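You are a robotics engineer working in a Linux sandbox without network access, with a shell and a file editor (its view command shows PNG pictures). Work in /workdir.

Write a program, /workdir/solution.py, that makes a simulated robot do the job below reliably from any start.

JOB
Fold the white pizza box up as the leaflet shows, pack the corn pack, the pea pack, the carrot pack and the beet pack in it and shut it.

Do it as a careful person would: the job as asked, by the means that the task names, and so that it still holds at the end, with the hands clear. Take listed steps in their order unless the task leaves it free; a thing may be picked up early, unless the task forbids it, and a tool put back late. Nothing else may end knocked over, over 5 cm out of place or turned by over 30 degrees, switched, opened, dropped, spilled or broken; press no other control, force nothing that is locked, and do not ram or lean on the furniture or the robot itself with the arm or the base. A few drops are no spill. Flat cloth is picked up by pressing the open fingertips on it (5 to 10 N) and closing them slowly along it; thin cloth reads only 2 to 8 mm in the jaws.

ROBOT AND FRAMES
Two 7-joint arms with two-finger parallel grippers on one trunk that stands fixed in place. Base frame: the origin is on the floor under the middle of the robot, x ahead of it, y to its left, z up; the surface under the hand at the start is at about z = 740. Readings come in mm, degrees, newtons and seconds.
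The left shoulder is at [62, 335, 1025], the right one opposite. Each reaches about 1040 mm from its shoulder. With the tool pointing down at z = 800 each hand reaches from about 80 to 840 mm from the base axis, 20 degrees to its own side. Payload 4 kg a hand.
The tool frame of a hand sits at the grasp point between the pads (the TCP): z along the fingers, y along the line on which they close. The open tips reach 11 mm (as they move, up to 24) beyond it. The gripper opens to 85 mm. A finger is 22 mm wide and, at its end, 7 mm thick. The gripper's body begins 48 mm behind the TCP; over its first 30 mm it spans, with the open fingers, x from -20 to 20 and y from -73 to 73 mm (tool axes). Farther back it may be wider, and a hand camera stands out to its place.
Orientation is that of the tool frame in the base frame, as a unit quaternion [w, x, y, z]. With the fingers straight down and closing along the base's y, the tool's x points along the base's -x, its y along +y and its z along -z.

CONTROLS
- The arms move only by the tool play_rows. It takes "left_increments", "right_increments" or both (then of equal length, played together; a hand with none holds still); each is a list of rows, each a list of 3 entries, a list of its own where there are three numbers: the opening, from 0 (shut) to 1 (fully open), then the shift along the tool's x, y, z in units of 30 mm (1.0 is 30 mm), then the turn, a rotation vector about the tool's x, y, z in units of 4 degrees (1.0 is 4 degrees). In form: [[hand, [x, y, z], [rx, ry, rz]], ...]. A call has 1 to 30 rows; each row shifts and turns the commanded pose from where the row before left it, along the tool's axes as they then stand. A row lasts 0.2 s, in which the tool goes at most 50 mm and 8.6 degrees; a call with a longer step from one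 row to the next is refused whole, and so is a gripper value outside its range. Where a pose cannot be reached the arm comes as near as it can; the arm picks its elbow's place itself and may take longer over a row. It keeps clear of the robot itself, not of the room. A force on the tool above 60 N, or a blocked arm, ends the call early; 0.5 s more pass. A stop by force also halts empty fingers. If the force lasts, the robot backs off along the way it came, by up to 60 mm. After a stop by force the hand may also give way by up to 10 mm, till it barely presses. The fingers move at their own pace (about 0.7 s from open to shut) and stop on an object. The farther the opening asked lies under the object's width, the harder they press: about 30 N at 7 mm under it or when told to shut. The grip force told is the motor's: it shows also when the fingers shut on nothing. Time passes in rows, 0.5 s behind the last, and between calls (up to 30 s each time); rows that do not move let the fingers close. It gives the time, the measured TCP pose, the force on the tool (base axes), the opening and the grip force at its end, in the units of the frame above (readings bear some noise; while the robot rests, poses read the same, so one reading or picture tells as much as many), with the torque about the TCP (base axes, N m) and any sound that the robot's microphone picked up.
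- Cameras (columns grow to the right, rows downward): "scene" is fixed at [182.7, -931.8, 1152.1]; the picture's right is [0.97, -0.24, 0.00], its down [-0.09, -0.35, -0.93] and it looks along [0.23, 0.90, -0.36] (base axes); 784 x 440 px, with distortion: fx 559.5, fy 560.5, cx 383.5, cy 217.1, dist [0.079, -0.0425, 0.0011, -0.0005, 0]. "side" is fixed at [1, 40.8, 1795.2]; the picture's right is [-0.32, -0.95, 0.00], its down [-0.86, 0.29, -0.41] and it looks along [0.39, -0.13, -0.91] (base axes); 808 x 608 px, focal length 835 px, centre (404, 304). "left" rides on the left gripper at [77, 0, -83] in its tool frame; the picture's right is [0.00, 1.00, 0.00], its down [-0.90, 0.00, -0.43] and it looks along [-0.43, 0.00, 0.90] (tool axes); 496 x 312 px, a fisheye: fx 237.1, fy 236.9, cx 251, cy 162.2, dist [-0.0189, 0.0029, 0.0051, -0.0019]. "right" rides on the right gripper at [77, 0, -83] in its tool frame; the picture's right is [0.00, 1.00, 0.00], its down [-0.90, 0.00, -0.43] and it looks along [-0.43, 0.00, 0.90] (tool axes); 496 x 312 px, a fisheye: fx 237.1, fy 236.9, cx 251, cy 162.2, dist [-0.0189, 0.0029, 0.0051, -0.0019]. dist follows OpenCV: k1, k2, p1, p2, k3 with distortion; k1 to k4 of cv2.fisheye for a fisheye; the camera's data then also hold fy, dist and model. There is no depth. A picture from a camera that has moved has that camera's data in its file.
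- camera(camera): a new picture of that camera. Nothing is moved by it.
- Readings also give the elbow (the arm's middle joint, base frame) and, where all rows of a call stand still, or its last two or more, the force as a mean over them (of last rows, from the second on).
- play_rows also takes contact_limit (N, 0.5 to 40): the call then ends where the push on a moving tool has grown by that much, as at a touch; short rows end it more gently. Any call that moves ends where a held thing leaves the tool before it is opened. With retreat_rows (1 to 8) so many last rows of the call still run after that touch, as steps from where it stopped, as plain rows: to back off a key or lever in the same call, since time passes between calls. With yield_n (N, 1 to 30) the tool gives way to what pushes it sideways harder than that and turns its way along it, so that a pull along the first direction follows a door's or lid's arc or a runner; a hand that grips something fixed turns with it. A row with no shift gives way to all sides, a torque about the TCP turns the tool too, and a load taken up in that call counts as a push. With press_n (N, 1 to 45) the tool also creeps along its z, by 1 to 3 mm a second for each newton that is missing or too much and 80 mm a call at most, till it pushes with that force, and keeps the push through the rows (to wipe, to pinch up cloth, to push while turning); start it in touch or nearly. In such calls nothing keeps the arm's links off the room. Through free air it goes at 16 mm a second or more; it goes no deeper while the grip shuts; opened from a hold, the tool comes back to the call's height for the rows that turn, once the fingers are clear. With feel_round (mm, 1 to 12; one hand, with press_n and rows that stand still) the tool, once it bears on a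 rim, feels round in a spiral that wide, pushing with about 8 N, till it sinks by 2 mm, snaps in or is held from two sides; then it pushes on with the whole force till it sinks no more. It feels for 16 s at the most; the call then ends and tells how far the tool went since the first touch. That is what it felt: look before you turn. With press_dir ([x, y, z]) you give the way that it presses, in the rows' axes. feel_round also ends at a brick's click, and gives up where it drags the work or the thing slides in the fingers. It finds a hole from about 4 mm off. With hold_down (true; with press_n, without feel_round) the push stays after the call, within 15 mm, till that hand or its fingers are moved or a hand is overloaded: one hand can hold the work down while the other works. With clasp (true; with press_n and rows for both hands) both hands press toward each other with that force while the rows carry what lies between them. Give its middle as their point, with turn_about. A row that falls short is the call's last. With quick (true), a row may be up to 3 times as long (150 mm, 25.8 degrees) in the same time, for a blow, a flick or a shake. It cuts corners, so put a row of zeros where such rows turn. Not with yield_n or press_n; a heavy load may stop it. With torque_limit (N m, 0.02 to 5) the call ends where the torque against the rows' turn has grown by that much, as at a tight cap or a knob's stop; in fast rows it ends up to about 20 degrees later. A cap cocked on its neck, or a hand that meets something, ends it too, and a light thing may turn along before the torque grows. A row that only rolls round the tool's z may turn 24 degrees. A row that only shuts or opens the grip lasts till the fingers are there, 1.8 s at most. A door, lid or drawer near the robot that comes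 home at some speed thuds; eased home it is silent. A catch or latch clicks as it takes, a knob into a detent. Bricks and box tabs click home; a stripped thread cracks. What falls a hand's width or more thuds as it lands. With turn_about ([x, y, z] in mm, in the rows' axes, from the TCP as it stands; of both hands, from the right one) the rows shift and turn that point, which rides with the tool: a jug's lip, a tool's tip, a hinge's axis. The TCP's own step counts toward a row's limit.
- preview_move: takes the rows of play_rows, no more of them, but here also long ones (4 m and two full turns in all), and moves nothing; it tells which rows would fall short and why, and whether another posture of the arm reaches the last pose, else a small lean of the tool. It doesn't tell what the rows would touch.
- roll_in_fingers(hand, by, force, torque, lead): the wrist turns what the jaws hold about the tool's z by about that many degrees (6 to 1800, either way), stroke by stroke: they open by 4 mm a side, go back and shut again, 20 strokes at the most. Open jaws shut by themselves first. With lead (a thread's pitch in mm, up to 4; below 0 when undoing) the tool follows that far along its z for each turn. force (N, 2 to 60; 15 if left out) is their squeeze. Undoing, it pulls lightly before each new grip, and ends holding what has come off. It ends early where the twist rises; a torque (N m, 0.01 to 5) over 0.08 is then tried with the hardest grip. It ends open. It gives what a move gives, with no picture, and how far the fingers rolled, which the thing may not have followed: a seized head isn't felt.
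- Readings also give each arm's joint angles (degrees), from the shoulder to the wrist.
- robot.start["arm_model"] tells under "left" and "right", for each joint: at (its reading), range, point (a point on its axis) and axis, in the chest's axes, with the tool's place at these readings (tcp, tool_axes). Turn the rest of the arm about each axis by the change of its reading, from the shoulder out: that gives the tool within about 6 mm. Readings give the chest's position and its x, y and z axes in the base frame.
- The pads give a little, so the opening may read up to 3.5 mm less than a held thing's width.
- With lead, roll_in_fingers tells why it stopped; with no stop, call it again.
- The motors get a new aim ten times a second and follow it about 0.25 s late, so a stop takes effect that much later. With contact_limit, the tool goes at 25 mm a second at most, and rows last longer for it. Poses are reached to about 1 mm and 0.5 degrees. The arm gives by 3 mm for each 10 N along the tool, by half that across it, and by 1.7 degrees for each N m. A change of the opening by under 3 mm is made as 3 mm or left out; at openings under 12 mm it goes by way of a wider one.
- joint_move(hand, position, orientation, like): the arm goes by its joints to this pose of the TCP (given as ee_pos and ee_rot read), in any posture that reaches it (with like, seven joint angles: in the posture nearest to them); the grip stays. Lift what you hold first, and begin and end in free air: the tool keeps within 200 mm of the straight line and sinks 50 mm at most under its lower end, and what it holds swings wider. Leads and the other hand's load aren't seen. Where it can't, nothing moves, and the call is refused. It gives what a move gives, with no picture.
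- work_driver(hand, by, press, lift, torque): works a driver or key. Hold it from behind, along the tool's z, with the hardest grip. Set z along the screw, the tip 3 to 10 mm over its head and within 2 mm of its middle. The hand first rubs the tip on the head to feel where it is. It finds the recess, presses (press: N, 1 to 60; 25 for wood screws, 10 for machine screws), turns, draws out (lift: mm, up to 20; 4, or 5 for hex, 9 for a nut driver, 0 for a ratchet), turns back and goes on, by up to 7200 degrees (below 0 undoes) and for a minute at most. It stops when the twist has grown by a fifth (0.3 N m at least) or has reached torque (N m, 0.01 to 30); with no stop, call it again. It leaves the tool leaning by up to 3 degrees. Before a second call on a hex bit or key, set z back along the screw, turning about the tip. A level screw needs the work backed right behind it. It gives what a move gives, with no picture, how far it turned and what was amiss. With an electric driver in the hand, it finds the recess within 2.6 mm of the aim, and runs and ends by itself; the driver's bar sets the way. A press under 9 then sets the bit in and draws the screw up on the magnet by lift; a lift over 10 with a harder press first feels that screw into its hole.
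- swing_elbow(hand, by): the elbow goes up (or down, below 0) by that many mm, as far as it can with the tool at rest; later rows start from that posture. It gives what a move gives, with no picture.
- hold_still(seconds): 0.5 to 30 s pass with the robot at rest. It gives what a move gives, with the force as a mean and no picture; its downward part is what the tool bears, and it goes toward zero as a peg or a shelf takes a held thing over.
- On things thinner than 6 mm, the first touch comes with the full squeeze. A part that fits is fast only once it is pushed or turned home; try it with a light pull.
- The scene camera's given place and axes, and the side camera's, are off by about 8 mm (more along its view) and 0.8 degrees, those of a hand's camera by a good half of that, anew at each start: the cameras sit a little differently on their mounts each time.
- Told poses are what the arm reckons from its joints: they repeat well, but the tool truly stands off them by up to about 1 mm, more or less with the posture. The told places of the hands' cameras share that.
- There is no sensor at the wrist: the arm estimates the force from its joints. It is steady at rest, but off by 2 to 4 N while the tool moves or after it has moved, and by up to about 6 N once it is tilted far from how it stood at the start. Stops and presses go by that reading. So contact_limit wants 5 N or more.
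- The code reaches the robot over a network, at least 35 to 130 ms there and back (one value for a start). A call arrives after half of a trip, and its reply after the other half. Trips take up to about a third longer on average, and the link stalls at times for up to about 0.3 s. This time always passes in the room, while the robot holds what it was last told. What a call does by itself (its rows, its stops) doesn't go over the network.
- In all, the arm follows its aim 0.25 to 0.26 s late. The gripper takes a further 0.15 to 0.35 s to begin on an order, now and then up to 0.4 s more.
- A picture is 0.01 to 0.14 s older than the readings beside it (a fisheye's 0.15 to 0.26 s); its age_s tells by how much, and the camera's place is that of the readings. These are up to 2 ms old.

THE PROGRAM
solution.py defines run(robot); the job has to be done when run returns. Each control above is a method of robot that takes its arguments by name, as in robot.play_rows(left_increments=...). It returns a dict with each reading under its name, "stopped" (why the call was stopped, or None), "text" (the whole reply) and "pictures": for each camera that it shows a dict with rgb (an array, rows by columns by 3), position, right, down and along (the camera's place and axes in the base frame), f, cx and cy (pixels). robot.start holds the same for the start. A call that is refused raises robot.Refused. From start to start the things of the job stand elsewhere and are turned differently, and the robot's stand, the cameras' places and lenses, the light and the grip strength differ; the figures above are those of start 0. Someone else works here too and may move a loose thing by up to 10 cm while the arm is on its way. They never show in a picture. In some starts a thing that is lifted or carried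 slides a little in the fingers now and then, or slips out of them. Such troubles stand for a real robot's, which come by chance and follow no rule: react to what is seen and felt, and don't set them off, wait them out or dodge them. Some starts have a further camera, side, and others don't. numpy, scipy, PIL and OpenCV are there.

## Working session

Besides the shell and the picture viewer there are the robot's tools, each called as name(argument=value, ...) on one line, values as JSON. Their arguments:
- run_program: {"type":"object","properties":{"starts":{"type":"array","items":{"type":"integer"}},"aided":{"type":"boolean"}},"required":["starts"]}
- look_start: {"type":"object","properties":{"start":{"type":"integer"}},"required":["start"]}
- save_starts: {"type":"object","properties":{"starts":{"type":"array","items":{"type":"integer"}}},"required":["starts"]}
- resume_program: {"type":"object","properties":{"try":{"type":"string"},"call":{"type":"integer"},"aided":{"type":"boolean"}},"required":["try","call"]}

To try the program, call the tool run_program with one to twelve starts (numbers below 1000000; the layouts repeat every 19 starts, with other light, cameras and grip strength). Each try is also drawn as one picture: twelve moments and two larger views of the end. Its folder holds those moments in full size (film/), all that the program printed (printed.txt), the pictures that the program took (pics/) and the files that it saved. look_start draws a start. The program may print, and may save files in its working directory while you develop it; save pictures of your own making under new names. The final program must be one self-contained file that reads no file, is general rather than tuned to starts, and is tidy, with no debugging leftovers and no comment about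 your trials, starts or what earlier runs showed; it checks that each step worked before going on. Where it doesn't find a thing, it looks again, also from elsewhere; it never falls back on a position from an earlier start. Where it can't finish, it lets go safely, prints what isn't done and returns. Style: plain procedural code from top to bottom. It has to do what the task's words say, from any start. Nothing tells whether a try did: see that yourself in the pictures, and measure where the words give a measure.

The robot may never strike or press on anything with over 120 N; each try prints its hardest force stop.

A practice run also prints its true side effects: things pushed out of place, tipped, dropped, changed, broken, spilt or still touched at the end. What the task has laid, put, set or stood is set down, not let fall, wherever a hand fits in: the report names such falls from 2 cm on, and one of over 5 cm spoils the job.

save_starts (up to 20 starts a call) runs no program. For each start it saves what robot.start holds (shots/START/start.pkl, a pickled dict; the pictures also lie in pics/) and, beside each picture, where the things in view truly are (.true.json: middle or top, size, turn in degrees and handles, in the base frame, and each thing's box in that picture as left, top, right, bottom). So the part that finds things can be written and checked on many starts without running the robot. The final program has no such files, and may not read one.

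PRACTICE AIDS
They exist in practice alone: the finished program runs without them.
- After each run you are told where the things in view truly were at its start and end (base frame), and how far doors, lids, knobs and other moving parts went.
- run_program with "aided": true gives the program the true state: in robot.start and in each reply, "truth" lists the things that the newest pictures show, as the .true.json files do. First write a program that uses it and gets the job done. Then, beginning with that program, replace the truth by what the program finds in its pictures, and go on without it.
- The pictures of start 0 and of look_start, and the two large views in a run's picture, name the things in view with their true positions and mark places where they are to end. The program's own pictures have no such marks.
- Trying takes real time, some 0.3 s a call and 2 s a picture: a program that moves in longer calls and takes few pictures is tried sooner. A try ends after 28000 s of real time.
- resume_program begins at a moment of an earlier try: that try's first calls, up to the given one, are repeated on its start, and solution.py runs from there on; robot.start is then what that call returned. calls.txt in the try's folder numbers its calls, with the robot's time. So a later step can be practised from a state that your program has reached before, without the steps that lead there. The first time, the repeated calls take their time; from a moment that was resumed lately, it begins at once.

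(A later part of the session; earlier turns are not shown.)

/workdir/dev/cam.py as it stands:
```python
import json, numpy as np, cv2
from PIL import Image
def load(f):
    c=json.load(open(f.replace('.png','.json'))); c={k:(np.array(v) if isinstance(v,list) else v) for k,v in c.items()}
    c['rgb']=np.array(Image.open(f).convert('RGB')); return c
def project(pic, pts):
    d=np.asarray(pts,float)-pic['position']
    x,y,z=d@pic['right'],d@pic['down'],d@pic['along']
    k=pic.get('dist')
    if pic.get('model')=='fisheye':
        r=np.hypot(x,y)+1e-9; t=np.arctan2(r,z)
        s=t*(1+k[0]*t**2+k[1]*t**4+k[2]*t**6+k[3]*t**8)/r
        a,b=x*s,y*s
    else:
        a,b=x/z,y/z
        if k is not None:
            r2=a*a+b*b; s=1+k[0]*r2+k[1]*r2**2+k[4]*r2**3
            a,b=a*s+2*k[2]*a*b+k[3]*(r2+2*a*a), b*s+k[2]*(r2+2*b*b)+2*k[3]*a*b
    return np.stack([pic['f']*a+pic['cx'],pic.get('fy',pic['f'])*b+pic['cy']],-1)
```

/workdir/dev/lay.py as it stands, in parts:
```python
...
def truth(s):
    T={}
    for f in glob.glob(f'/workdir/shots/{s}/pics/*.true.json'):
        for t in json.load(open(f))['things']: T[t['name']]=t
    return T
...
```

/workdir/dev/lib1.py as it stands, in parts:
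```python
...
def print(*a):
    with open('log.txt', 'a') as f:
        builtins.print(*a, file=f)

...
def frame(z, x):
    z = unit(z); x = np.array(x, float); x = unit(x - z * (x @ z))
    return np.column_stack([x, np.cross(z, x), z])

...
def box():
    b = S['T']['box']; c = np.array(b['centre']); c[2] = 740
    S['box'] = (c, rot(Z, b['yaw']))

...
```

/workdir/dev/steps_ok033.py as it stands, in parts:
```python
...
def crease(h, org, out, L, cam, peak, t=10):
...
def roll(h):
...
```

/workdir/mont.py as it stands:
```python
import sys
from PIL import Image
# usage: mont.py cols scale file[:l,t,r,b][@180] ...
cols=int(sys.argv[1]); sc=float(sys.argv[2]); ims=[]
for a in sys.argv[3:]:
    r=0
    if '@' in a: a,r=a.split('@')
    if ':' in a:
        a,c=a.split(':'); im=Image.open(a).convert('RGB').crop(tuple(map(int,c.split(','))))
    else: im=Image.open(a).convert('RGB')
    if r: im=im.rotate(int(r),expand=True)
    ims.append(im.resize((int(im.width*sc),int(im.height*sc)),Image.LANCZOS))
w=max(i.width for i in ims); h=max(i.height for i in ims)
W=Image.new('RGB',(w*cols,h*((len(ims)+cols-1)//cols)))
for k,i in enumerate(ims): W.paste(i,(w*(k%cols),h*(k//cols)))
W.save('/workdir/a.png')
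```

run_program(starts=[2,3,1,12,14,17], aided=true)

```text
start 2: the program ran to its end; ended at 41 s after 22 calls; force stops 0; side effects: none; picture: runs/034_start2/film.png
truly, at the start (base frame, mm): white pizza box middle [448.0, -135.0, 741.0], turned 141.0 degrees; corn pack middle [497.0, 144.0, 753.0], turned 98.0 degrees; white pizza box inside top [447.0, -137.0, 743.0], turned 141.0 degrees; pea pack middle [490.0, 222.0, 753.0], turned 93.0 degrees; carrot pack middle [402.0, 136.0, 753.0], turned 91.0 degrees; beet pack middle [395.0, 214.0, 753.0], turned 97.0 degrees; white pizza box left side middle [531.0, -202.0, 741.0], turned to -0.0 degrees (shut 90.0, open 0.0); pack tray middle [446.0, 179.0, 745.0], turned 95.0 degrees; white pizza box left front ear middle [602.0, -115.0, 741.0], turned to -0.0 degrees (shut 90.0, open 0.0); white pizza box left back ear middle [461.0, -289.0, 741.0], turned to 0.0 degrees (shut 90.0, open 0.0); white pizza box front wall middle [518.0, -48.0, 741.0], turned to -0.0 degrees (shut 90.0, open 0.0); box folding leaflet middle [763.0, -211.0, 873.0], turned -98.0 degrees; white pizza box back wall middle [378.0, -222.0, 741.0], turned to -0.0 degrees (shut 90.0, open 0.0); white pizza box wall top middle [536.0, -26.0, 741.0], turned to -0.0 degrees (shut 90.0, open 0.0); white pizza box inner wall middle [554.0, -5.0, 741.0], turned to -0.0 degrees (shut 90.0, open 0.0); white pizza box right side middle [365.0, -68.0, 741.0], turned to 0.0 degrees (shut 90.0, open 0.0)
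truly, at the end (base frame, mm): white pizza box middle [431.0, -151.0, 742.0], turned 163.0 degrees; corn pack middle [497.0, 144.0, 753.0], turned 98.0 degrees; white pizza box inside top [431.0, -153.0, 743.0], turned 163.0 degrees; pea pack middle [490.0, 222.0, 753.0], turned 93.0 degrees; carrot pack middle [402.0, 136.0, 753.0], turned 91.0 degrees; beet pack middle [395.0, 214.0, 753.0], turned 97.0 degrees; white pizza box left lid wing middle [458.0, -392.0, 741.0], turned to -0.0 degrees (shut 90.0, open 0.0); white pizza box front wall middle [464.0, -45.0, 742.0], turned to 0.0 degrees (shut 90.0, open 0.0); white pizza box left back ear middle [500.0, -289.0, 742.0], turned to 0.0 degrees (shut 90.0, open 0.0); white pizza box wall top middle [473.0, -18.0, 742.0], turned to -0.0 degrees (shut 90.0, open 0.0); white pizza box right side middle [329.0, -120.0, 742.0], turned to 0.0 degrees (shut 90.0, open 0.0); white pizza box lid middle [367.0, -360.0, 741.0], turned to 0.0 degrees (shut 90.0, open 0.0); white pizza box right front ear middle [363.0, -12.0, 742.0], turned to 0.0 degrees (shut 90.0, open 0.0); white pizza box back wall middle [398.0, -258.0, 741.0], turned to -0.0 degrees (shut 90.0, open 0.0); white pizza box inner wall middle [481.0, 9.0, 742.0], turned to -0.0 degrees (shut 90.0, open 0.0); white pizza box left side middle [533.0, -183.0, 742.0], turned to 0.0 degrees (shut 90.0, open 0.0)
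truly, parts that move: white pizza box left side turns from 90 (shut) to 0 (open) degrees: -0 at the start, -0 to -0 on the way, 0 at the end; white pizza box left front ear turns from 90 (shut) to 0 (open) degrees: -0 at the start, -0 to -0 on the way, 0 at the end; white pizza box left back ear turns from 90 (shut) to 0 (open) degrees: 0 at the start, 0 to 0 on the way, 0 at the end; white pizza box front wall turns from 90 (shut) to 0 (open) degrees: -0 at the start, -0 to -0 on the way, 0 at the end; white pizza box back wall turns from 90 (shut) to 0 (open) degrees: -0 at the start, -0 to -0 on the way, -0 at the end; white pizza box wall top turns from 90 (shut) to 0 (open) degrees: -0 at the start, -0 to -0 on the way, -0 at the end; white pizza box inner wall turns from 90 (shut) to 0 (open) degrees: -0 at the start, -0 to -0 on the way, -0 at the end; white pizza box right side turns from 90 (shut) to 0 (open) degrees: 0 at the start, 0 to 0 on the way, 0 at the end

start 3: the program ran to its end; ended at 40 s after 22 calls; force stops 0; side effects: none; picture: runs/034_start3/film.png
truly, at the start (base frame, mm): white pizza box middle [442.0, -176.0, 741.0], turned -150.0 degrees; corn pack middle [370.0, 275.0, 753.0], turned -115.0 degrees; white pizza box inside top [442.0, -177.0, 743.0], turned -150.0 degrees; pea pack middle [333.0, 207.0, 753.0], turned -120.0 degrees; carrot pack middle [455.0, 230.0, 753.0], turned -122.0 degrees; beet pack middle [418.0, 161.0, 753.0], turned -116.0 degrees; pack tray middle [394.0, 218.0, 745.0], turned -118.0 degrees; white pizza box front wall middle [386.0, -79.0, 741.0], turned to -0.0 degrees (shut 90.0, open 0.0); white pizza box left side middle [534.0, -123.0, 741.0], turned to -0.0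 degrees (shut 90.0, open 0.0); white pizza box wall top middle [372.0, -54.0, 741.0], turned to -0.0 degrees (shut 90.0, open 0.0); white pizza box left front ear middle [478.0, -25.0, 741.0], turned to -0.0 degrees (shut 90.0, open 0.0); white pizza box inner wall middle [358.0, -30.0, 741.0], turned to 0.0 degrees (shut 90.0, open 0.0); white pizza box right side middle [349.0, -229.0, 741.0], turned to -0.0 degrees (shut 90.0, open 0.0); white pizza box right front ear middle [293.0, -131.0, 741.0], turned to -0.0 degrees (shut 90.0, open 0.0); white pizza box back wall middle [497.0, -273.0, 741.0], turned to -0.0 degrees (shut 90.0, open 0.0); white pizza box left back ear middle [589.0, -219.0, 741.0], turned to 0.0 degrees (shut 90.0, open 0.0)
truly, at the end (base frame, mm): white pizza box middle [436.0, -193.0, 742.0], turned -165.0 degrees; corn pack middle [370.0, 275.0, 753.0], turned -115.0 degrees; white pizza box inside top [436.0, -195.0, 743.0], turned -165.0 degrees; pea pack middle [333.0, 207.0, 753.0], turned -120.0 degrees; carrot pack middle [455.0, 230.0, 753.0], turned -122.0 degrees; beet pack middle [418.0, 161.0, 753.0], turned -116.0 degrees; white pizza box lid middle [491.0, -405.0, 742.0], turned to -0.0 degrees (shut 90.0, open 0.0); white pizza box front wall middle [408.0, -85.0, 742.0], turned to 0.0 degrees (shut 90.0, open 0.0); white pizza box right lid wing middle [398.0, -432.0, 742.0], turned to 0.0 degrees (shut 90.0, open 0.0); white pizza box back wall middle [464.0, -302.0, 742.0], turned to 0.0 degrees (shut 90.0, open 0.0); white pizza box wall top middle [401.0, -58.0, 742.0], turned to -0.0 degrees (shut 90.0, open 0.0); white pizza box left side middle [539.0, -167.0, 742.0], turned to 0.0 degrees (shut 90.0, open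 0.0); white pizza box left lid wing middle [585.0, -384.0, 742.0], turned to 0.0 degrees (shut 90.0, open 0.0); white pizza box lid flap middle [516.0, -503.0, 742.0], turned to 0.0 degrees (shut 90.0, open 0.0); white pizza box left front ear middle [511.0, -58.0, 742.0], turned to 0.0 degrees (shut 90.0, open 0.0); white pizza box inner wall middle [394.0, -31.0, 742.0], turned to -0.0 degrees (shut 90.0, open 0.0)
truly, parts that move: white pizza box front wall turns from 90 (shut) to 0 (open) degrees: -0 at the start, -0 to -0 on the way, 0 at the end; white pizza box left side turns from 90 (shut) to 0 (open) degrees: -0 at the start, -0 to -0 on the way, 0 at the end; white pizza box wall top turns from 90 (shut) to 0 (open) degrees: -0 at the start, -0 to -0 on the way, -0 at the end; white pizza box left front ear turns from 90 (shut) to 0 (open) degrees: -0 at the start, -0 to -0 on the way, 0 at the end; white pizza box inner wall turns from 90 (shut) to 0 (open) degrees: 0 at the start, 0 to 0 on the way, -0 at the end; white pizza box right side turns from 90 (shut) to 0 (open) degrees: -0 at the start, -0 to -0 on the way, -0 at the end; white pizza box right front ear turns from 90 (shut) to 0 (open) degrees: -0 at the start, -0 to -0 on the way, -0 at the end; white pizza box back wall turns from 90 (shut) to 0 (open) degrees: -0 at the start, -0 to -0 on the way, 0 at the end

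start 1: the program ran to its end; ended at 41 s after 22 calls; force stops 0; side effects: none; picture: runs/034_start1/film.png
truly, at the start (base frame, mm): white pizza box middle [394.0, -196.0, 741.0], turned 175.0 degrees; corn pack middle [385.0, 170.0, 753.0], turned 55.0 degrees; white pizza box inside top [394.0, -197.0, 743.0], turned 175.0 degrees; pea pack middle [433.0, 232.0, 753.0], turned 50.0 degrees; carrot pack middle [309.0, 230.0, 753.0], turned 48.0 degrees; beet pack middle [358.0, 291.0, 753.0], turned 54.0 degrees; white pizza box left front ear middle [511.0, -94.0, 741.0], turned to -0.0 degrees (shut 90.0, open 0.0); box folding leaflet middle [699.0, -209.0, 873.0], turned -73.0 degrees; white pizza box left side middle [500.0, -206.0, 741.0], turned to -0.0 degrees (shut 90.0, open 0.0); white pizza box front wall middle [405.0, -84.0, 741.0], turned to -0.0 degrees (shut 90.0, open 0.0); white pizza box wall top middle [407.0, -56.0, 741.0], turned to -0.0 degrees (shut 90.0, open 0.0); white pizza box inner wall middle [410.0, -28.0, 741.0], turned to 0.0 degrees (shut 90.0, open 0.0); pack tray middle [371.0, 231.0, 745.0], turned 52.0 degrees; white pizza box left back ear middle [490.0, -316.0, 741.0], turned to 0.0 degrees (shut 90.0, open 0.0); white pizza box right front ear middle [299.0, -74.0, 741.0], turned to -0.0 degrees (shut 90.0, open 0.0); white pizza box back wall middle [384.0, -307.0, 741.0], turned to -0.0 degrees (shut 90.0, open 0.0)
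truly, at the end (base frame, mm): white pizza box middle [393.0, -211.0, 742.0], turned 178.0 degrees; corn pack middle [385.0, 170.0, 753.0], turned 55.0 degrees; white pizza box inside top [393.0, -213.0, 743.0], turned 178.0 degrees; pea pack middle [433.0, 232.0, 753.0], turned 50.0 degrees; carrot pack middle [309.0, 230.0, 753.0], turned 48.0 degrees; beet pack middle [358.0, 291.0, 753.0], turned 54.0 degrees; white pizza box lid middle [385.0, -429.0, 741.0], turned to 0.0 degrees (shut 90.0, open 0.0); white pizza box left lid wing middle [481.0, -436.0, 742.0], turned to 0.0 degrees (shut 90.0, open 0.0); white pizza box front wall middle [397.0, -99.0, 742.0], turned to 0.0 degrees (shut 90.0, open 0.0); white pizza box wall top middle [398.0, -71.0, 742.0], turned to -0.0 degrees (shut 90.0, open 0.0); white pizza box back wall middle [389.0, -323.0, 742.0], turned to -0.0 degrees (shut 90.0, open 0.0); white pizza box right side middle [287.0, -207.0, 742.0], turned to 0.0 degrees (shut 90.0, open 0.0); white pizza box left back ear middle [496.0, -326.0, 742.0], turned to 0.0 degrees (shut 90.0, open 0.0); white pizza box left side middle [500.0, -215.0, 742.0], turned to 0.0 degrees (shut 90.0, open 0.0); white pizza box right front ear middle [291.0, -95.0, 742.0], turned to 0.0 degrees (shut 90.0, open 0.0); white pizza box inner wall middle [399.0, -43.0, 742.0], turned to -0.0 degrees (shut 90.0, open 0.0)
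truly, parts that move: white pizza box left front ear turns from 90 (shut) to 0 (open) degrees: -0 at the start, -0 to -0 on the way, -0 at the end; white pizza box left side turns from 90 (shut) to 0 (open) degrees: -0 at the start, -0 to -0 on the way, 0 at the end; white pizza box front wall turns from 90 (shut) to 0 (open) degrees: -0 at the start, -0 to -0 on the way, 0 at the end; white pizza box wall top turns from 90 (shut) to 0 (open) degrees: -0 at the start, -0 to -0 on the way, -0 at the end; white pizza box inner wall turns from 90 (shut) to 0 (open) degrees: 0 at the start, 0 to 0 on the way, -0 at the end; white pizza box left back ear turns from 90 (shut) to 0 (open) degrees: 0 at the start, 0 to 0 on the way, 0 at the end; white pizza box right front ear turns from 90 (shut) to 0 (open) degrees: -0 at the start, -0 to -0 on the way, 0 at the end; white pizza box back wall turns from 90 (shut) to 0 (open) degrees: -0 at the start, -0 to -0 on the way, -0 at the end

start 12: the program ran to its end; ended at 37 s after 22 calls; force stops 0; side effects: none; picture: runs/034_start12/film.png
truly, at the start (base frame, mm): white pizza box middle [334.0, -168.0, 741.0], turned -173.0 degrees; corn pack middle [443.0, 222.0, 753.0], turned 154.0 degrees; white pizza box inside top [334.0, -170.0, 743.0], turned -173.0 degrees; pea pack middle [375.0, 259.0, 753.0], turned 149.0 degrees; carrot pack middle [397.0, 138.0, 753.0], turned 147.0 degrees; beet pack middle [328.0, 175.0, 753.0], turned 153.0 degrees; box folding leaflet middle [729.0, -208.0, 873.0], turned -89.0 degrees; white pizza box left side middle [440.0, -156.0, 741.0], turned to -0.0 degrees (shut 90.0, open 0.0); white pizza box left back ear middle [452.0, -266.0, 741.0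], turned to 0.0 degrees (shut 90.0, open 0.0); white pizza box left front ear middle [427.0, -44.0, 741.0], turned to -0.0 degrees (shut 90.0, open 0.0); pack tray middle [386.0, 198.0, 745.0], turned 151.0 degrees; white pizza box back wall middle [347.0, -279.0, 741.0], turned to -0.0 degrees (shut 90.0, open 0.0); white pizza box left lid wing middle [455.0, -377.0, 741.0], turned to 0.0 degrees (shut 90.0, open 0.0); white pizza box front wall middle [321.0, -57.0, 741.0], turned to -0.0 degrees (shut 90.0, open 0.0); white pizza box wall top middle [318.0, -29.0, 741.0], turned to -0.0 degrees (shut 90.0, open 0.0); white pizza box inner wall middle [314.0, -1.0, 741.0], turned to 0.0 degrees (shut 90.0, open 0.0)
truly, at the end (base frame, mm): white pizza box middle [378.0, -186.0, 742.0], turned -178.0 degrees; corn pack middle [443.0, 222.0, 753.0], turned 154.0 degrees; white pizza box inside top [378.0, -188.0, 743.0], turned -178.0 degrees; pea pack middle [375.0, 259.0, 753.0], turned 149.0 degrees; carrot pack middle [397.0, 138.0, 753.0], turned 147.0 degrees; beet pack middle [328.0, 175.0, 753.0], turned 153.0 degrees; white pizza box lid middle [386.0, -404.0, 741.0], turned to 0.0 degrees (shut 90.0, open 0.0); white pizza box left lid wing middle [482.0, -404.0, 742.0], turned to 0.1 degrees (shut 90.0, open 0.0); white pizza box front wall middle [374.0, -74.0, 742.0], turned to 0.0 degrees (shut 90.0, open 0.0); white pizza box wall top middle [374.0, -46.0, 742.0], turned to -0.0 degrees (shut 90.0, open 0.0); white pizza box back wall middle [382.0, -298.0, 742.0], turned to -0.0 degrees (shut 90.0, open 0.0); white pizza box left side middle [485.0, -182.0, 742.0], turned to 0.0 degrees (shut 90.0, open 0.0); white pizza box left back ear middle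 [488.0, -293.0, 742.0], turned to 0.0 degrees (shut 90.0, open 0.0); white pizza box left front ear middle [481.0, -70.0, 742.0], turned to 0.0 degrees (shut 90.0, open 0.0); white pizza box inner wall middle [373.0, -18.0, 742.0], turned to -0.0 degrees (shut 90.0, open 0.0); white pizza box lid flap middle [389.0, -506.0, 742.0], turned to 0.0 degrees (shut 90.0, open 0.0)
truly, parts that move: white pizza box left side turns from 90 (shut) to 0 (open) degrees: -0 at the start, -0 to -0 on the way, 0 at the end; white pizza box left back ear turns from 90 (shut) to 0 (open) degrees: 0 at the start, 0 to 0 on the way, 0 at the end; white pizza box left front ear turns from 90 (shut) to 0 (open) degrees: -0 at the start, -0 to -0 on the way, 0 at the end; white pizza box back wall turns from 90 (shut) to 0 (open) degrees: -0 at the start, -0 to -0 on the way, -0 at the end; white pizza box left lid wing turns from 90 (shut) to 0 (open) degrees: 0 at the start, 0 to 0.1 on the way, 0.1 at the end; white pizza box front wall turns from 90 (shut) to 0 (open) degrees: -0 at the start, -0 to -0 on the way, 0 at the end; white pizza box wall top turns from 90 (shut) to 0 (open) degrees: -0 at the start, -0 to -0 on the way, -0 at the end; white pizza box inner wall turns from 90 (shut) to 0 (open) degrees: 0 at the start, 0 to 0 on the way, -0 at the end

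start 14: the program ran to its end; ended at 40 s after 22 calls; force stops 0; side effects: none; picture: runs/034_start14/film.png
truly, at the start (base frame, mm): white pizza box middle [483.0, -72.0, 741.0], turned 180.0 degrees; corn pack middle [463.0, 331.0, 753.0], turned -167.0 degrees; white pizza box inside top [483.0, -74.0, 743.0], turned 180.0 degrees; pea pack middle [386.0, 318.0, 753.0], turned -172.0 degrees; carrot pack middle [478.0, 237.0, 753.0], turned -174.0 degrees; beet pack middle [401.0, 224.0, 753.0], turned -168.0 degrees; white pizza box left side middle [589.0, -72.0, 741.0], turned to -0.0 degrees (shut 90.0, open 0.0); white pizza box back wall middle [483.0, -184.0, 741.0], turned to -0.0 degrees (shut 90.0, open 0.0); white pizza box left back ear middle [589.0, -183.0, 741.0], turned to 0.0 degrees (shut 90.0, open 0.0); box folding leaflet middle [762.0, -56.0, 873.0], turned -107.0 degrees; white pizza box front wall middle [483.0, 40.0, 741.0], turned to -0.0 degrees (shut 90.0, open 0.0); white pizza box right side middle [376.0, -72.0, 741.0], turned to -0.0 degrees (shut 90.0, open 0.0); white pizza box left front ear middle [589.0, 40.0, 741.0], turned to -0.0 degrees (shut 90.0, open 0.0); white pizza box right back ear middle [376.0, -183.0, 741.0], turned to 0.0 degrees (shut 90.0, open 0.0); white pizza box wall top middle [483.0, 68.0, 741.0], turned to -0.0 degrees (shut 90.0, open 0.0); white pizza box lid middle [483.0, -290.0, 741.0], turned to 0.0 degrees (shut 90.0, open 0.0)
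truly, at the end (base frame, mm): white pizza box middle [439.0, -89.0, 742.0], turned 180.0 degrees; corn pack middle [463.0, 331.0, 753.0], turned -167.0 degrees; white pizza box inside top [439.0, -90.0, 743.0], turned 180.0 degrees; pea pack middle [386.0, 318.0, 753.0], turned -172.0 degrees; carrot pack middle [478.0, 237.0, 753.0], turned -174.0 degrees; beet pack middle [401.0, 224.0, 753.0], turned -168.0 degrees; white pizza box lid middle [438.0, -307.0, 741.0], turned to 0.0 degrees (shut 90.0, open 0.0); white pizza box front wall middle [440.0, 23.0, 742.0], turned to 0.0 degrees (shut 90.0, open 0.0); white pizza box left lid wing middle [535.0, -311.0, 742.0], turned to 0.0 degrees (shut 90.0, open 0.0); white pizza box wall top middle [440.0, 52.0, 742.0], turned to -0.0 degrees (shut 90.0, open 0.0); white pizza box back wall middle [439.0, -200.0, 742.0], turned to -0.0 degrees (shut 90.0, open 0.0); white pizza box right side middle [333.0, -88.0, 742.0], turned to 0.0 degrees (shut 90.0, open 0.0); white pizza box right front ear middle [334.0, 25.0, 742.0], turned to 0.0 degrees (shut 90.0, open 0.0); white pizza box left back ear middle [545.0, -200.0, 742.0], turned to 0.0 degrees (shut 90.0, open 0.0); white pizza box inner wall middle [440.0, 80.0, 742.0], turned to -0.0 degrees (shut 90.0, open 0.0); white pizza box lid flap middle [438.0, -409.0, 742.0], turned to 0.0 degrees (shut 90.0, open 0.0)
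truly, parts that move: white pizza box left side turns from 90 (shut) to 0 (open) degrees: -0 at the start, -0 to -0 on the way, 0 at the end; white pizza box back wall turns from 90 (shut) to 0 (open) degrees: -0 at the start, -0 to -0 on the way, -0 at the end; white pizza box left back ear turns from 90 (shut) to 0 (open) degrees: 0 at the start, 0 to 0 on the way, 0 at the end; white pizza box front wall turns from 90 (shut) to 0 (open) degrees: -0 at the start, -0 to -0 on the way, 0 at the end; white pizza box right side turns from 90 (shut) to 0 (open) degrees: -0 at the start, -0 to -0 on the way, 0 at the end; white pizza box left front ear turns from 90 (shut) to 0 (open) degrees: -0 at the start, -0 to -0 on the way, 0 at the end; white pizza box right back ear turns from 90 (shut) to 0 (open) degrees: 0 at the start, 0 to 0 on the way, 0 at the end; white pizza box wall top turns from 90 (shut) to 0 (open) degrees: -0 at the start, -0 to -0 on the way, -0 at the end

start 17: the program ran to its end; ended at 40 s after 22 calls; force stops 0; side effects: none; picture: runs/034_start17/film.png
truly, at the start (base frame, mm): white pizza box middle [424.0, -173.0, 741.0], turned 174.0 degrees; corn pack middle [464.0, 269.0, 753.0], turned -152.0 degrees; white pizza box inside top [424.0, -174.0, 743.0], turned 174.0 degrees; pea pack middle [393.0, 236.0, 753.0], turned -157.0 degrees; carrot pack middle [505.0, 183.0, 753.0], turned -159.0 degrees; beet pack middle [434.0, 149.0, 753.0], turned -153.0 degrees; white pizza box front wall middle [435.0, -62.0, 741.0], turned to -0.0 degrees (shut 90.0, open 0.0); white pizza box wall top middle [438.0, -33.0, 741.0], turned to -0.0 degrees (shut 90.0, open 0.0); pack tray middle [449.0, 209.0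, 745.0], turned -155.0 degrees; white pizza box inner wall middle [441.0, -5.0, 741.0], turned to 0.0 degrees (shut 90.0, open 0.0); white pizza box left front ear middle [542.0, -72.0, 741.0], turned to -0.0 degrees (shut 90.0, open 0.0); white pizza box left side middle [530.0, -184.0, 741.0], turned to -0.0 degrees (shut 90.0, open 0.0); white pizza box right front ear middle [330.0, -50.0, 741.0], turned to -0.0 degrees (shut 90.0, open 0.0); white pizza box right side middle [318.0, -162.0, 741.0], turned to -0.0 degrees (shut 90.0, open 0.0); white pizza box back wall middle [413.0, -284.0, 741.0], turned to -0.0 degrees (shut 90.0, open 0.0); white pizza box left back ear middle [519.0, -294.0, 741.0], turned to 0.0 degrees (shut 90.0, open 0.0)
truly, at the end (base frame, mm): white pizza box middle [430.0, -189.0, 742.0], turned 179.0 degrees; corn pack middle [464.0, 269.0, 753.0], turned -152.0 degrees; white pizza box inside top [430.0, -191.0, 743.0], turned 179.0 degrees; pea pack middle [393.0, 236.0, 753.0], turned -157.0 degrees; carrot pack middle [505.0, 183.0, 753.0], turned -159.0 degrees; beet pack middle [434.0, 149.0, 753.0], turned -153.0 degrees; white pizza box lid middle [425.0, -407.0, 741.0], turned to 0.0 degrees (shut 90.0, open 0.0); white pizza box left lid wing middle [521.0, -413.0, 742.0], turned to 0.0 degrees (shut 90.0, open 0.0); white pizza box front wall middle [432.0, -77.0, 742.0], turned to 0.0 degrees (shut 90.0, open 0.0); white pizza box wall top middle [433.0, -49.0, 742.0], turned to -0.0 degrees (shut 90.0, open 0.0); white pizza box back wall middle [427.0, -301.0, 741.0], turned to -0.0 degrees (shut 90.0, open 0.0); white pizza box left back ear middle [534.0, -303.0, 742.0], turned to 0.0 degrees (shut 90.0, open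 0.0); white pizza box left side middle [536.0, -191.0, 742.0], turned to 0.0 degrees (shut 90.0, open 0.0); white pizza box right side middle [323.0, -187.0, 742.0], turned to 0.0 degrees (shut 90.0, open 0.0); white pizza box inner wall middle [433.0, -21.0, 742.0], turned to -0.0 degrees (shut 90.0, open 0.0); white pizza box lid flap middle [423.0, -509.0, 742.0], turned to 0.0 degrees (shut 90.0, open 0.0)
truly, parts that move: white pizza box front wall turns from 90 (shut) to 0 (open) degrees: -0 at the start, -0 to -0 on the way, 0 at the end; white pizza box wall top turns from 90 (shut) to 0 (open) degrees: -0 at the start, -0 to -0 on the way, -0 at the end; white pizza box inner wall turns from 90 (shut) to 0 (open) degrees: 0 at the start, 0 to 0 on the way, -0 at the end; white pizza box left front ear turns from 90 (shut) to 0 (open) degrees: -0 at the start, -0 to -0 on the way, 0 at the end; white pizza box left side turns from 90 (shut) to 0 (open) degrees: -0 at the start, -0 to -0 on the way, 0 at the end; white pizza box right front ear turns from 90 (shut) to 0 (open) degrees: -0 at the start, -0 to -0 on the way, -0 at the end; white pizza box right side turns from 90 (shut) to 0 (open) degrees: -0 at the start, -0 to -0 on the way, 0 at the end; white pizza box back wall turns from 90 (shut) to 0 (open) degrees: -0 at the start, -0 to -0 on the way, -0 at the end
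```

```bash
cd /workdir; cat runs/*_start2/log.txt; for s in 3 1 12 17; do tail -5 runs/03*_start$s/log.txt; done; d=$(ls -d runs/*_start2 | tail -1); python3 mont.py 3 1 $(ls $d/pics/*t.png | tail -10 | head -9)
```

```text
swing None r F -1.7,-1.9,-0.7 e 0.2,-0.4,-0.1 w 85.1 [ -6   7  -2 104   0  69   4] box=448,-135,741/141/0
swing None l F 0.1,-1.5,1.0 e 0.2,-0.4,-0.1 w 85.1 [ 52  27  10  75  -5  78 -42] 
view l F -0.1,-1.5,1.0 e 0.2,-0.3,-0.3 w 85.1 [ 52  27  10  75  -5  78 -42] 
view r F -0.9,-0.8,-2.0 e 0.1,-0.3,-0.1 w 85.1 [ -6   7  -2 104   0  69   4] 
view l F 1.0,0.0,0.4 e -0.2,0.2,0.1 w 85.1 [ 38  35 -10  89   6  57  36] 
view r F -1.7,0.0,-1.1 e 0.1,0.3,0.2 w 85.1 [  7  19  10 117  -4  45 -79] 
view l F 0.0,-0.6,0.1 e -0.2,0.4,0.0 w 85.1 [ 83  35  35 110   2  26 -58] 
view r F -2.0,-0.4,-2.0 e -0.0,0.7,0.3 w 85.1 [ -8  14  -2 145  28  -4 -23] 
view l F 0.8,-0.7,-0.5 e -0.1,0.3,0.6 w 85.1 [  71   41   42   86  -29   64 -103] 
view r F -0.3,-0.8,-0.3 e 0.1,0.5,0.3 w 85.1 [-51  34 -64 115  38  55  47] 
press l F 1.9,-1.4,4.7 e -0.7,0.3,2.6 w 0.0 [ 50  55   9  72 -10  54   0] 
press r F -1.9,-0.8,5.5 e -0.6,-0.2,2.4 w 0.0 [ -8  33 -14 135  30  15 -72] 
dragged [ 430. -155.  740.] l F -3.5,-1.7,5.0 e -0.1,0.5,2.6 w 0.0 [ 60  53  19  79 -19  50 -35] box=431,-151,741/163/0
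dragged [ 430. -155.  740.] r F 2.6,-1.0,4.2 e -0.6,0.2,2.4 w 0.0 [-25  44 -32 112  39  35 -33] 
end r F -1.6,0.1,-3.0 e 0.0,0.0,0.0 w 0.0  box=431,-151,742/163/0
press l F 2.3,-1.3,5.0 e 0.6,0.6,2.2 w 0.0 [ 67  56  30  76 -31  56 -61] 
press r F 0.3,0.4,2.7 e 0.4,0.4,3.1 w 0.0 [-20  53 -34  90  36  48   2] 
dragged [ 430. -196.  740.] l F 5.1,0.0,5.5 e 0.7,0.4,2.1 w 0.0 [ 64  57  24  71 -24  57 -36] box=436,-193,741/-165/0
dragged [ 430. -196.  740.] r F -4.0,-2.1,3.2 e -2.3,-0.2,2.9 w 0.0 [-27  42 -26 112  32  33 -20] 
end r F -1.9,-0.7,-1.4 e 0.0,0.0,0.0 w 0.0  box=436,-193,742/-165/0
press l F 0.5,2.0,2.6 e 1.1,0.3,3.1 w 0.0 [ 69  56  28  76 -28  55 -30] 
press r F 1.5,2.2,4.4 e -0.8,-0.2,2.9 w 0.0 [-24  37 -19 122  28  25 -21] 
dragged [ 390. -216.  740.] l F 0.3,0.2,5.8 e 0.0,-1.6,3.0 w 0.0 [ 71  57  30  73 -30  57 -36] box=393,-211,741/178/0
dragged [ 390. -216.  740.] r F 2.2,-1.1,7.0 e -0.3,-1.5,3.0 w 0.0 [-28  39 -21 118  29  28 -14] 
end r F -1.5,1.2,-1.4 e 0.0,0.0,0.0 w 0.0  box=393,-211,742/178/0
press l F 0.4,-1.3,6.1 e -0.3,-0.3,3.1 w 0.0 [ 73  49  24  91 -26  45 -44] 
press r F 2.1,0.0,5.6 e -0.6,0.6,2.7 w 0.0 [-23  37 -23 126  36  24 -24] 
dragged [ 390. -188.  740.] l F 4.0,-0.9,5.4 e 0.8,1.2,2.9 w 0.0 [ 67  54  23  79 -24  52 -38] box=378,-186,741/-178/0
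dragged [ 390. -188.  740.] r F 2.7,-2.1,8.8 e 0.8,-1.0,2.6 w 0.0 [-26  39 -24 120  33  28 -22] 
end r F -0.5,-0.1,-0.9 e 0.0,0.0,0.0 w 0.0  box=378,-186,742/-178/0
press l F 0.9,-2.9,5.1 e -0.6,0.7,2.2 w 0.0 [ 62  55  23  75 -24  54 -28] box=424,-173,742/174/0
press r F 0.0,0.8,8.6 e 0.0,0.7,3.0 w 0.0 [-22  39 -21 117  30  29 -28] 
dragged [ 430. -193.  740.] l F -0.7,-1.5,5.7 e -0.8,0.1,2.4 w 0.0 [ 64  57  25  71 -24  57 -36] box=430,-189,741/179/0
dragged [ 430. -193.  740.] r F 1.3,-1.4,7.7 e 1.4,-0.5,2.8 w 0.0 [-26  42 -25 112  32  33 -21] 
end r F -0.8,1.3,-0.7 e 0.0,0.0,0.0 w 0.0  box=430,-189,742/179/0
```

View /workdir/a.png

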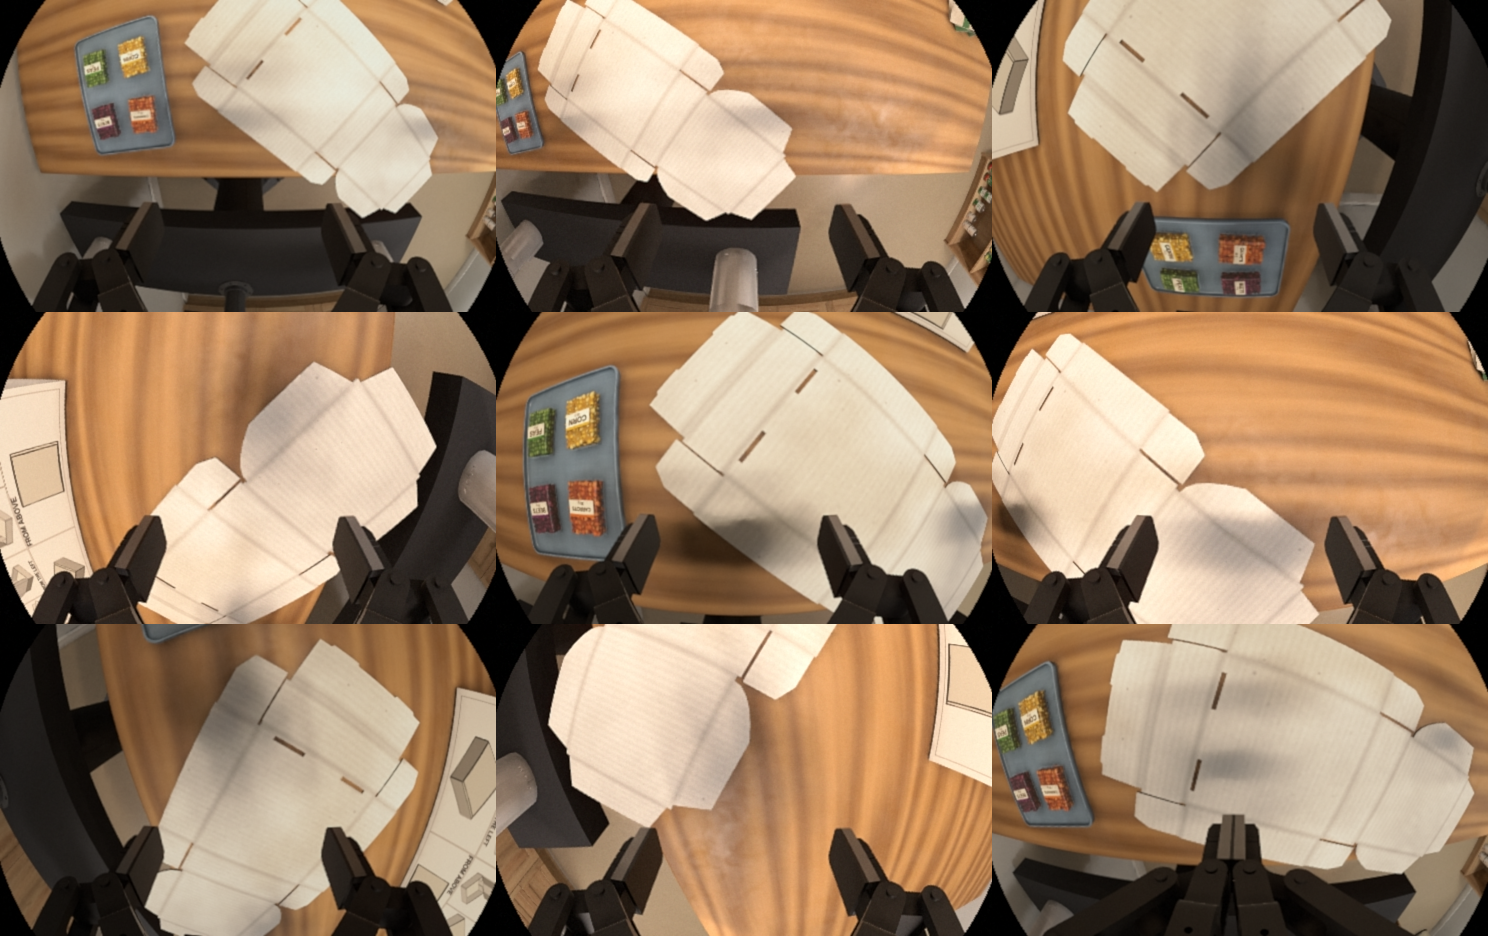

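```bash
cd /workdir
cd dev; cat > p0_head.py <<'E'
"""Folds the pizza box, packs the four vegetable packs in it and shuts it.

Lengths are in mm, angles in degrees, forces in N. Most places are given in the box frame: its
origin is on the table under the middle of the box's base, v points toward the lid, z up, and u
across, toward the robot once the blank has been slid to its working place.
"""
import re
from types import SimpleNamespace

import cv2
import numpy as np
from scipy.optimize import least_squares
from scipy.spatial.transform import Rotation

U, V, Z = np.eye(3)
HANDS = ('left', 'right')
TABLE = 740.0
CARD = 2.8

state = SimpleNamespace()


class Trouble(Exception):
    """A step did not go as it should."""


# ---------------------------------------------------------------- geometry

def unit(vector):
    return np.asarray(vector, float) / np.linalg.norm(vector)


def turn(axis, angle):
    return Rotation.from_rotvec(unit(axis) * np.radians(angle)).as_matrix()


def polar(radius, angle):
    return radius * np.array([np.cos(np.radians(angle)), np.sin(np.radians(angle))])


def wrap(angle, period=360):
    return (angle + period / 2) % period - period / 2


def panel(parent, out, hinge, corners):
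    """A piece of the blank that is creased to its parent at `hinge` mm along `out`."""
    corners = np.array(corners, float)
    if cv2.contourArea(corners.astype(np.float32), True) < 0:
        corners = corners[::-1]
    rim, normals = [], []
    for a, b in zip(corners, np.roll(corners, -1, axis=0)):
        count = int(np.linalg.norm(b - a) // 5) + 1
        rim += [[*(a + (b - a) * (i + 0.5) / count), 0] for i in range(count)]
        normals += [unit([b[1] - a[1], a[0] - b[0], 0])] * count
    return SimpleNamespace(parent=parent, out=out, hinge=hinge, rim=np.array(rim), normals=np.array(normals),
                           length=(corners @ out[:2]).max() - hinge)


def cut_blank():
    def both_halves(*half):
        return [*half, *[(-u, v) for u, v in half[::-1]]]

    panels = {
        'base': panel(None, V, 0, both_halves((81.5, -86.7), (81.5, 86.6))),
        'front wall': panel('base', -V, 86.7, both_halves((81.5, -86.7), (81.5, -136.5))),
        'wall top': panel('front wall', -V, 136.5, both_halves((78, -136.5), (78, -143.4))),
        'inner wall': panel('wall top', -V, 143.4, both_halves(
            (78, -143.4), (78, -190), (60, -190), (60, -193), (28, -193), (28, -190))),
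        'back wall': panel('base', V, 86.6, both_halves((81.5, 86.6), (81.5, 137))),
        'lid': panel('back wall', V, 137, both_halves((76.7, 137), (76.7, 299.5))),
        'flap': panel('lid', V, 299.5, both_halves((73, 299.5), (60, 341)))}
    for name, s in (('near', 1), ('far', -1)):
        side = [(81.5, -83.1), (131.7, -83.1), (131.7, 83.1), (81.5, 83.1)]
        ear = [(84, 83.1), (130, 83.1), (130, 125), (121, 143), (84, 143)]
        wing = [(76.7, 142.5), (86.7, 145), (93.7, 150), (101.7, 159), (109, 173), (116, 189), (116, 277), (76.7, 293)]
        panels[name + ' side'] = panel('base', s * U, 81.5, np.multiply(side, [s, 1]))
        panels[name + ' back ear'] = panel(name + ' side', V, 83.1, np.multiply(ear, [s, 1]))
        panels[name + ' front ear'] = panel(name + ' side', -V, 83.1, np.multiply(ear, [s, -1]))
        panels[name + ' wing'] = panel('lid', s * U, 76.7, np.multiply(wing, [s, 1]))
    return panels


PANELS = cut_blank()


def panel_frames(box):
    """For each panel the rotation and shift that take it from the flat blank to the base frame.

    `box` holds x, y and yaw of the box frame and, under each panel's name, the angle of its crease.
    """
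    frames = {'base': (turn(Z, box['yaw']), np.array([box['x'], box['y'], TABLE + CARD / 2]))}
    for name, piece in PANELS.items():
        if piece.parent:
            rotation, shift = frames[piece.parent]
            folded = rotation @ turn([piece.out[1], -piece.out[0], 0], box[name])
            frames[name] = (folded, shift + (rotation - folded) @ piece.out * piece.hinge)
    return frames

E
cat > p2_vision.py <<'E'

# ---------------------------------------------------------------- pictures

GRID = 4.0
GRID_X, GRID_Y = np.meshgrid(np.arange(60, 900, GRID), np.arange(-760, 560, GRID))


def project(picture, points):
    """Pixels of base-frame points; points behind the camera land far outside the picture."""
    x, y, z = np.moveaxis((points - picture['position']) @ picture['axes'], -1, 0)
    k = picture.get('dist')
    if picture.get('model') == 'fisheye':
        radius = np.hypot(x, y) + 1e-9
        t = np.arctan2(radius, z)
        t2 = np.minimum(t, 1.3) ** 2
        scale = t * (1 + t2 * (k[0] + t2 * (k[1] + t2 * (k[2] + t2 * k[3])))) / radius
        a, b = x * scale, y * scale
    else:
        a, b = x / np.maximum(z, 1), y / np.maximum(z, 1)
        if k is not None:
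            r2 = np.minimum(a * a + b * b, 1)
            scale = 1 + r2 * (k[0] + r2 * (k[1] + r2 * k[4]))
            a, b = (a * scale + 2 * k[2] * a * b + k[3] * (r2 + 2 * a * a),
                    b * scale + 2 * k[3] * a * b + k[2] * (r2 + 2 * b * b))
    return np.stack([picture['f'] * a + picture['cx'], picture.get('fy', picture['f']) * b + picture['cy']], -1)


def sample(image, pixels):
    """The image's values at the pixels; zero outside it."""
    maps = pixels.reshape(-1, *pixels.shape[-2:]).astype(np.float32)
    values = cv2.remap(image.astype(np.float32), maps[..., 0], maps[..., 1], cv2.INTER_LINEAR)
    return values.reshape(pixels.shape[:-1] + image.shape[2:])


def tint(rgb):
    """High for wood and for the card's brown cut edges, low for the card's white faces."""
    return np.log((rgb[..., 0] + 8) / (rgb[..., 2] + 8))


def prepare(raw):
    rgb = cv2.GaussianBlur(np.asarray(raw['rgb'], np.float32), (0, 0), 0.6)
    wood = (tint(rgb) > 0.55) & (rgb[..., 0] > 55)
    card = (abs(tint(rgb) - 0.2) < 0.25) & (rgb[..., 0] > 1.1 * np.median(rgb[..., 1][wood] if wood.any() else 100))
    return dict(raw, rgb=rgb, wood=wood, card=card, position=np.array(raw['position'], float),
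                axes=np.column_stack([raw['right'], raw['down'], raw['along']]))


def remount(picture, error):
    """The picture with its camera shifted by error[:3] and turned by error[3:], in the camera's axes."""
    return dict(picture, position=picture['position'] + picture['axes'] @ error[:3],
                axes=picture['axes'] @ Rotation.from_rotvec(np.radians(error[3:])).as_matrix())


def table_map(picture, image):
    """The image laid out on the grid that covers the table."""
    return sample(image, project(picture, np.dstack([GRID_X, GRID_Y, np.full_like(GRID_X, TABLE)])))


def fill(shape, outlines):
    mask = np.zeros(shape[:2], np.uint8)
    for outline in outlines:
        cv2.fillPoly(mask, [np.round(np.clip(outline, -2000, 2000) * 8).astype(np.int32)], 1, shift=3)
    return mask


def grow(mask, cells):
    disc = cv2.getStructuringElement(cv2.MORPH_ELLIPSE, (2 * abs(cells) + 1,) * 2)
    return (cv2.dilate if cells > 0 else cv2.erode)(mask.astype(np.uint8), disc)


# ---------------------------------------------------------------- finding the box

def outlines(box):
    return [PANELS[name].rim @ rotation.T + shift for name, (rotation, shift) in panel_frames(box).items()]


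def silhouette(picture, box):
    return fill(picture['rgb'].shape, [project(picture, outline) for outline in outlines(box)])


def search_box(pictures, box, yaws):
    """The place, anywhere on the table, where the box's shape best covers card and is ringed by wood."""
    maps = [table_map(picture, picture['card'].astype(float) - picture['wood']) for picture in pictures]
    best = (-np.inf, box)
    for yaw in yaws:
        score = 0
        for picture, seen in zip(pictures, maps):
            eye = picture['position']
            shadows = [eye + (points - eye) * (eye[2] - TABLE) / np.maximum(eye[2] - points[:, 2:], 20)
                       for points in outlines(dict(box, yaw=yaw))]
            shape = fill((201, 201), [(points[:, :2] - [box['x'], box['y']]) / GRID + 100 for points in shadows])
            score = score + cv2.filter2D(seen, -1, 3.0 * shape - 2.0 * grow(shape, 5), borderType=cv2.BORDER_CONSTANT)
        cell = np.unravel_index(np.argmax(score), score.shape)
        if score[cell] > best[0]:
            best = (score[cell], dict(box, x=GRID_X[cell], y=GRID_Y[cell], yaw=yaw))
    return best[1]


def rim_points(frames, eye):
    """Points round all panels, on the faces turned toward the eye."""
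    return np.vstack([PANELS[name].rim @ rotation.T + shift + np.sign((eye - shift) @ rotation[:, 2]) * rotation[:, 2] * CARD / 2
                      for name, (rotation, shift) in frames.items()])


def rim_in_picture(picture, box):
    """Pixels of the rim points, and the directions in the picture that lead off their panels."""
    frames = panel_frames(box)
    points = rim_points(frames, picture['position'])
    out = np.vstack([PANELS[name].normals @ rotation.T for name, (rotation, _) in frames.items()])
    along = np.vstack([np.cross(Z, PANELS[name].normals) @ rotation.T for name, (rotation, _) in frames.items()])
    pixels = project(picture, points)
    across = (project(picture, points + along) - pixels)[:, ::-1] * [1, -1]
    across *= np.sign(np.sum(across * (project(picture, points + out) - pixels), axis=1, keepdims=True))
    return pixels, across / (np.linalg.norm(across, axis=1, keepdims=True) + 1e-9)


def match_edges(picture, box, span):
    """For the rim points on the box's silhouette, the step from card to wood within `span` pixels."""
    pixels, across = rim_in_picture(picture, box)
    covered = silhouette(picture, box)
    chosen = np.flatnonzero(sample(covered, pixels + 2.5 * across) + sample(covered, pixels + 5 * across) < 0.2)
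    steps = np.arange(-span - 3, span + 3.1, 0.5)
    lines = pixels[:, None] + steps[:, None] * across[:, None]
    rgb = sample(picture['rgb'], lines)[chosen]
    inner, outer = rgb[:, :-12], rgb[:, 12:]
    likely = ((tint(outer) > np.maximum(tint(inner) + 0.2, 0.45)) & (tint(inner) < 0.6)
              & (inner[..., 2] > 1.25 * outer[..., 2]) & (outer[..., 0] > 0.42 * inner[..., 0]))
    fall = np.maximum(rgb[:, 5:-7, 2] - rgb[:, 7:-5, 2], 0)
    peak = np.argmax(fall * likely, axis=1)
    weights = fall ** 2 * (abs(np.arange(fall.shape[1]) - peak[:, None]) <= 3) + 1e-9
    offsets = weights @ steps[6:-6] / weights.sum(axis=1)
    found = (fall * likely).max(axis=1) > 5
    chosen = chosen[found]
    return chosen, pixels[chosen] + offsets[found, None] * across[chosen], across[chosen]


def fit_box(pictures, box, loose=(), cameras=(), spans=(12, 5, 3)):
    """Fits the box's place, the creases named in `loose` and the mounts of `cameras` to the outline seen.

    Returns the box, the mounts' errors and how far each matched rim point lies off its edge (pixels).
    """
    names = ['x', 'y', 'yaw', *loose]
    freedom = np.array([50, 50, 20] + [10] * len(loose) + [5, 5, 5, 0.7, 0.7, 0.7] * len(cameras))

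    def changed(change):
        errors = dict(zip(cameras, change[len(names):].reshape(-1, 6)))
        views = [remount(p, errors[p['camera']]) if p['camera'] in errors else p for p in pictures]
        return dict(box, **{name: box[name] + by for name, by in zip(names, change)}), errors, views

    def misses(change, matches):
        trial, _, views = changed(change)
        frames = panel_frames(trial)
        return np.concatenate([np.sum((project(view, rim_points(frames, view['position'])[chosen]) - edge) * across, axis=1)
                               for view, (chosen, edge, across) in zip(views, matches)] + [change / freedom])

    change = np.zeros(len(freedom))
    for span in spans:
        trial, _, views = changed(change)
        matches = [match_edges(view, trial, span) for view in views]
        fit = least_squares(misses, change, args=(matches,), loss='cauchy', f_scale=span / 4, max_nfev=12)
        change = fit.x
    return *changed(change)[:2], abs(fit.fun[:-len(freedom)])

E
cat > tv1.py <<'E'
import sys,glob,time,pickle; sys.path.insert(0,'/workdir/dev')
import cam, lay
exec(open('/workdir/dev/p0_head.py').read()+open('/workdir/dev/p2_vision.py').read())
np.set_printoptions(suppress=True,precision=2,linewidth=200)
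def ld(f): return dict(prepare(cam.load(f)),camera=f.split('_')[-1][:-4])
res={}
for s in (2,3,1,12,14,17):
    fs=sorted(glob.glob(f'/workdir/runs/034_start{s}/pics/*.png'))[4:]
    P=[ld(f) for f in fs[:9]]
    b0=dict.fromkeys(PANELS,0.)|dict(x=400,y=0,yaw=0); t=time.time()
    b=search_box([P[0],P[1],P[8]],b0,range(0,360,4)); t1=time.time()
    b2,e,m=fit_box(P,b,cameras=('left','right','scene'),spans=(20,10,5,3)); T=lay.truth(s)['white pizza box']
    print(s,[b[k] for k in('x','y','yaw')],np.array([b2[k] for k in('x','y','yaw')]),T['centre'][:2],T['yaw']%360,len(m),np.median(m).round(2),(m<1).mean().round(2),'%.1f %.1f'%(t1-t,time.time()-t1))
    print('   ',*e.values())
    res[s]=([remount(p,e[p['camera']]) for p in P],b2)
pickle.dump(res,open('/tmp/cal.pkl','wb'))
E
python3 tv1.py
```

```text
2 [np.float64(452.0), np.float64(-128.0), 140] [ 449.33 -134.56  141.13] [448.0, -135.0] 141.0 1709 0.35 0.84 1.3 1.3
    [ 4.09  2.69  1.41  0.48  0.29 -0.21] [ 1.84  0.7   8.61 -0.49 -0.39  0.  ] [-2.69  3.35  7.21 -0.55  0.12  0.13]
3 [np.float64(436.0), np.float64(-172.0), 208] [ 441.68 -174.91  209.72] [442.0, -176.0] 210.0 2156 0.31 0.82 1.3 1.3
    [  0.66  -0.33 -11.49  -0.1   -0.1   -0.19] [ 0.48  4.97 -0.07 -0.43 -0.09 -0.16] [ 8.36  2.52 12.66 -0.01  0.21 -1.3 ]
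1 [np.float64(388.0), np.float64(-196.0), 176] [ 394.06 -194.71  174.75] [394.0, -196.0] 175.0 2191 0.37 0.77 1.3 1.3
    [-0.91 -0.72  2.59  1.06  0.28 -0.19] [ 0.17  3.24  5.93 -0.22 -0.65 -0.33] [ 1.23  1.82 -9.55 -0.57  0.54  0.39]
12 [np.float64(332.0), np.float64(-168.0), 188] [ 333.86 -167.5   186.72] [334.0, -168.0] 187.0 2161 0.38 0.8 1.3 1.1
    [ 0.74  0.51 -0.62 -0.65  0.4   0.02] [ 0.43 -0.96  3.15 -0.05 -0.11 -0.23] [ 0.33 -2.16 -5.6   0.01  0.01  0.37]
14 [np.float64(484.0), np.float64(-68.0), 180] [482.43 -71.12 179.85] [483.0, -72.0] 180.0 2203 0.41 0.79 1.3 1.1
    [ 1.62 -0.91 -2.99  0.11  0.18 -0.09] [ 3.48  2.91  1.21 -0.04 -1.04  0.07] [-4.18  0.48  1.33 -0.36  0.17 -0.45]
17 [np.float64(428.0), np.float64(-172.0), 176] [ 423.47 -172.32  174.32] [424.0, -173.0] 174.0 1931 0.41 0.83 1.3 1.2
    [ 0.21  2.89 -6.64  0.47  0.25 -0.05] [ 4.47 -0.73 16.57 -0.07 -0.11 -0.31] [-1.03  1.93 -9.27  0.24 -0.68 -0.36]
```

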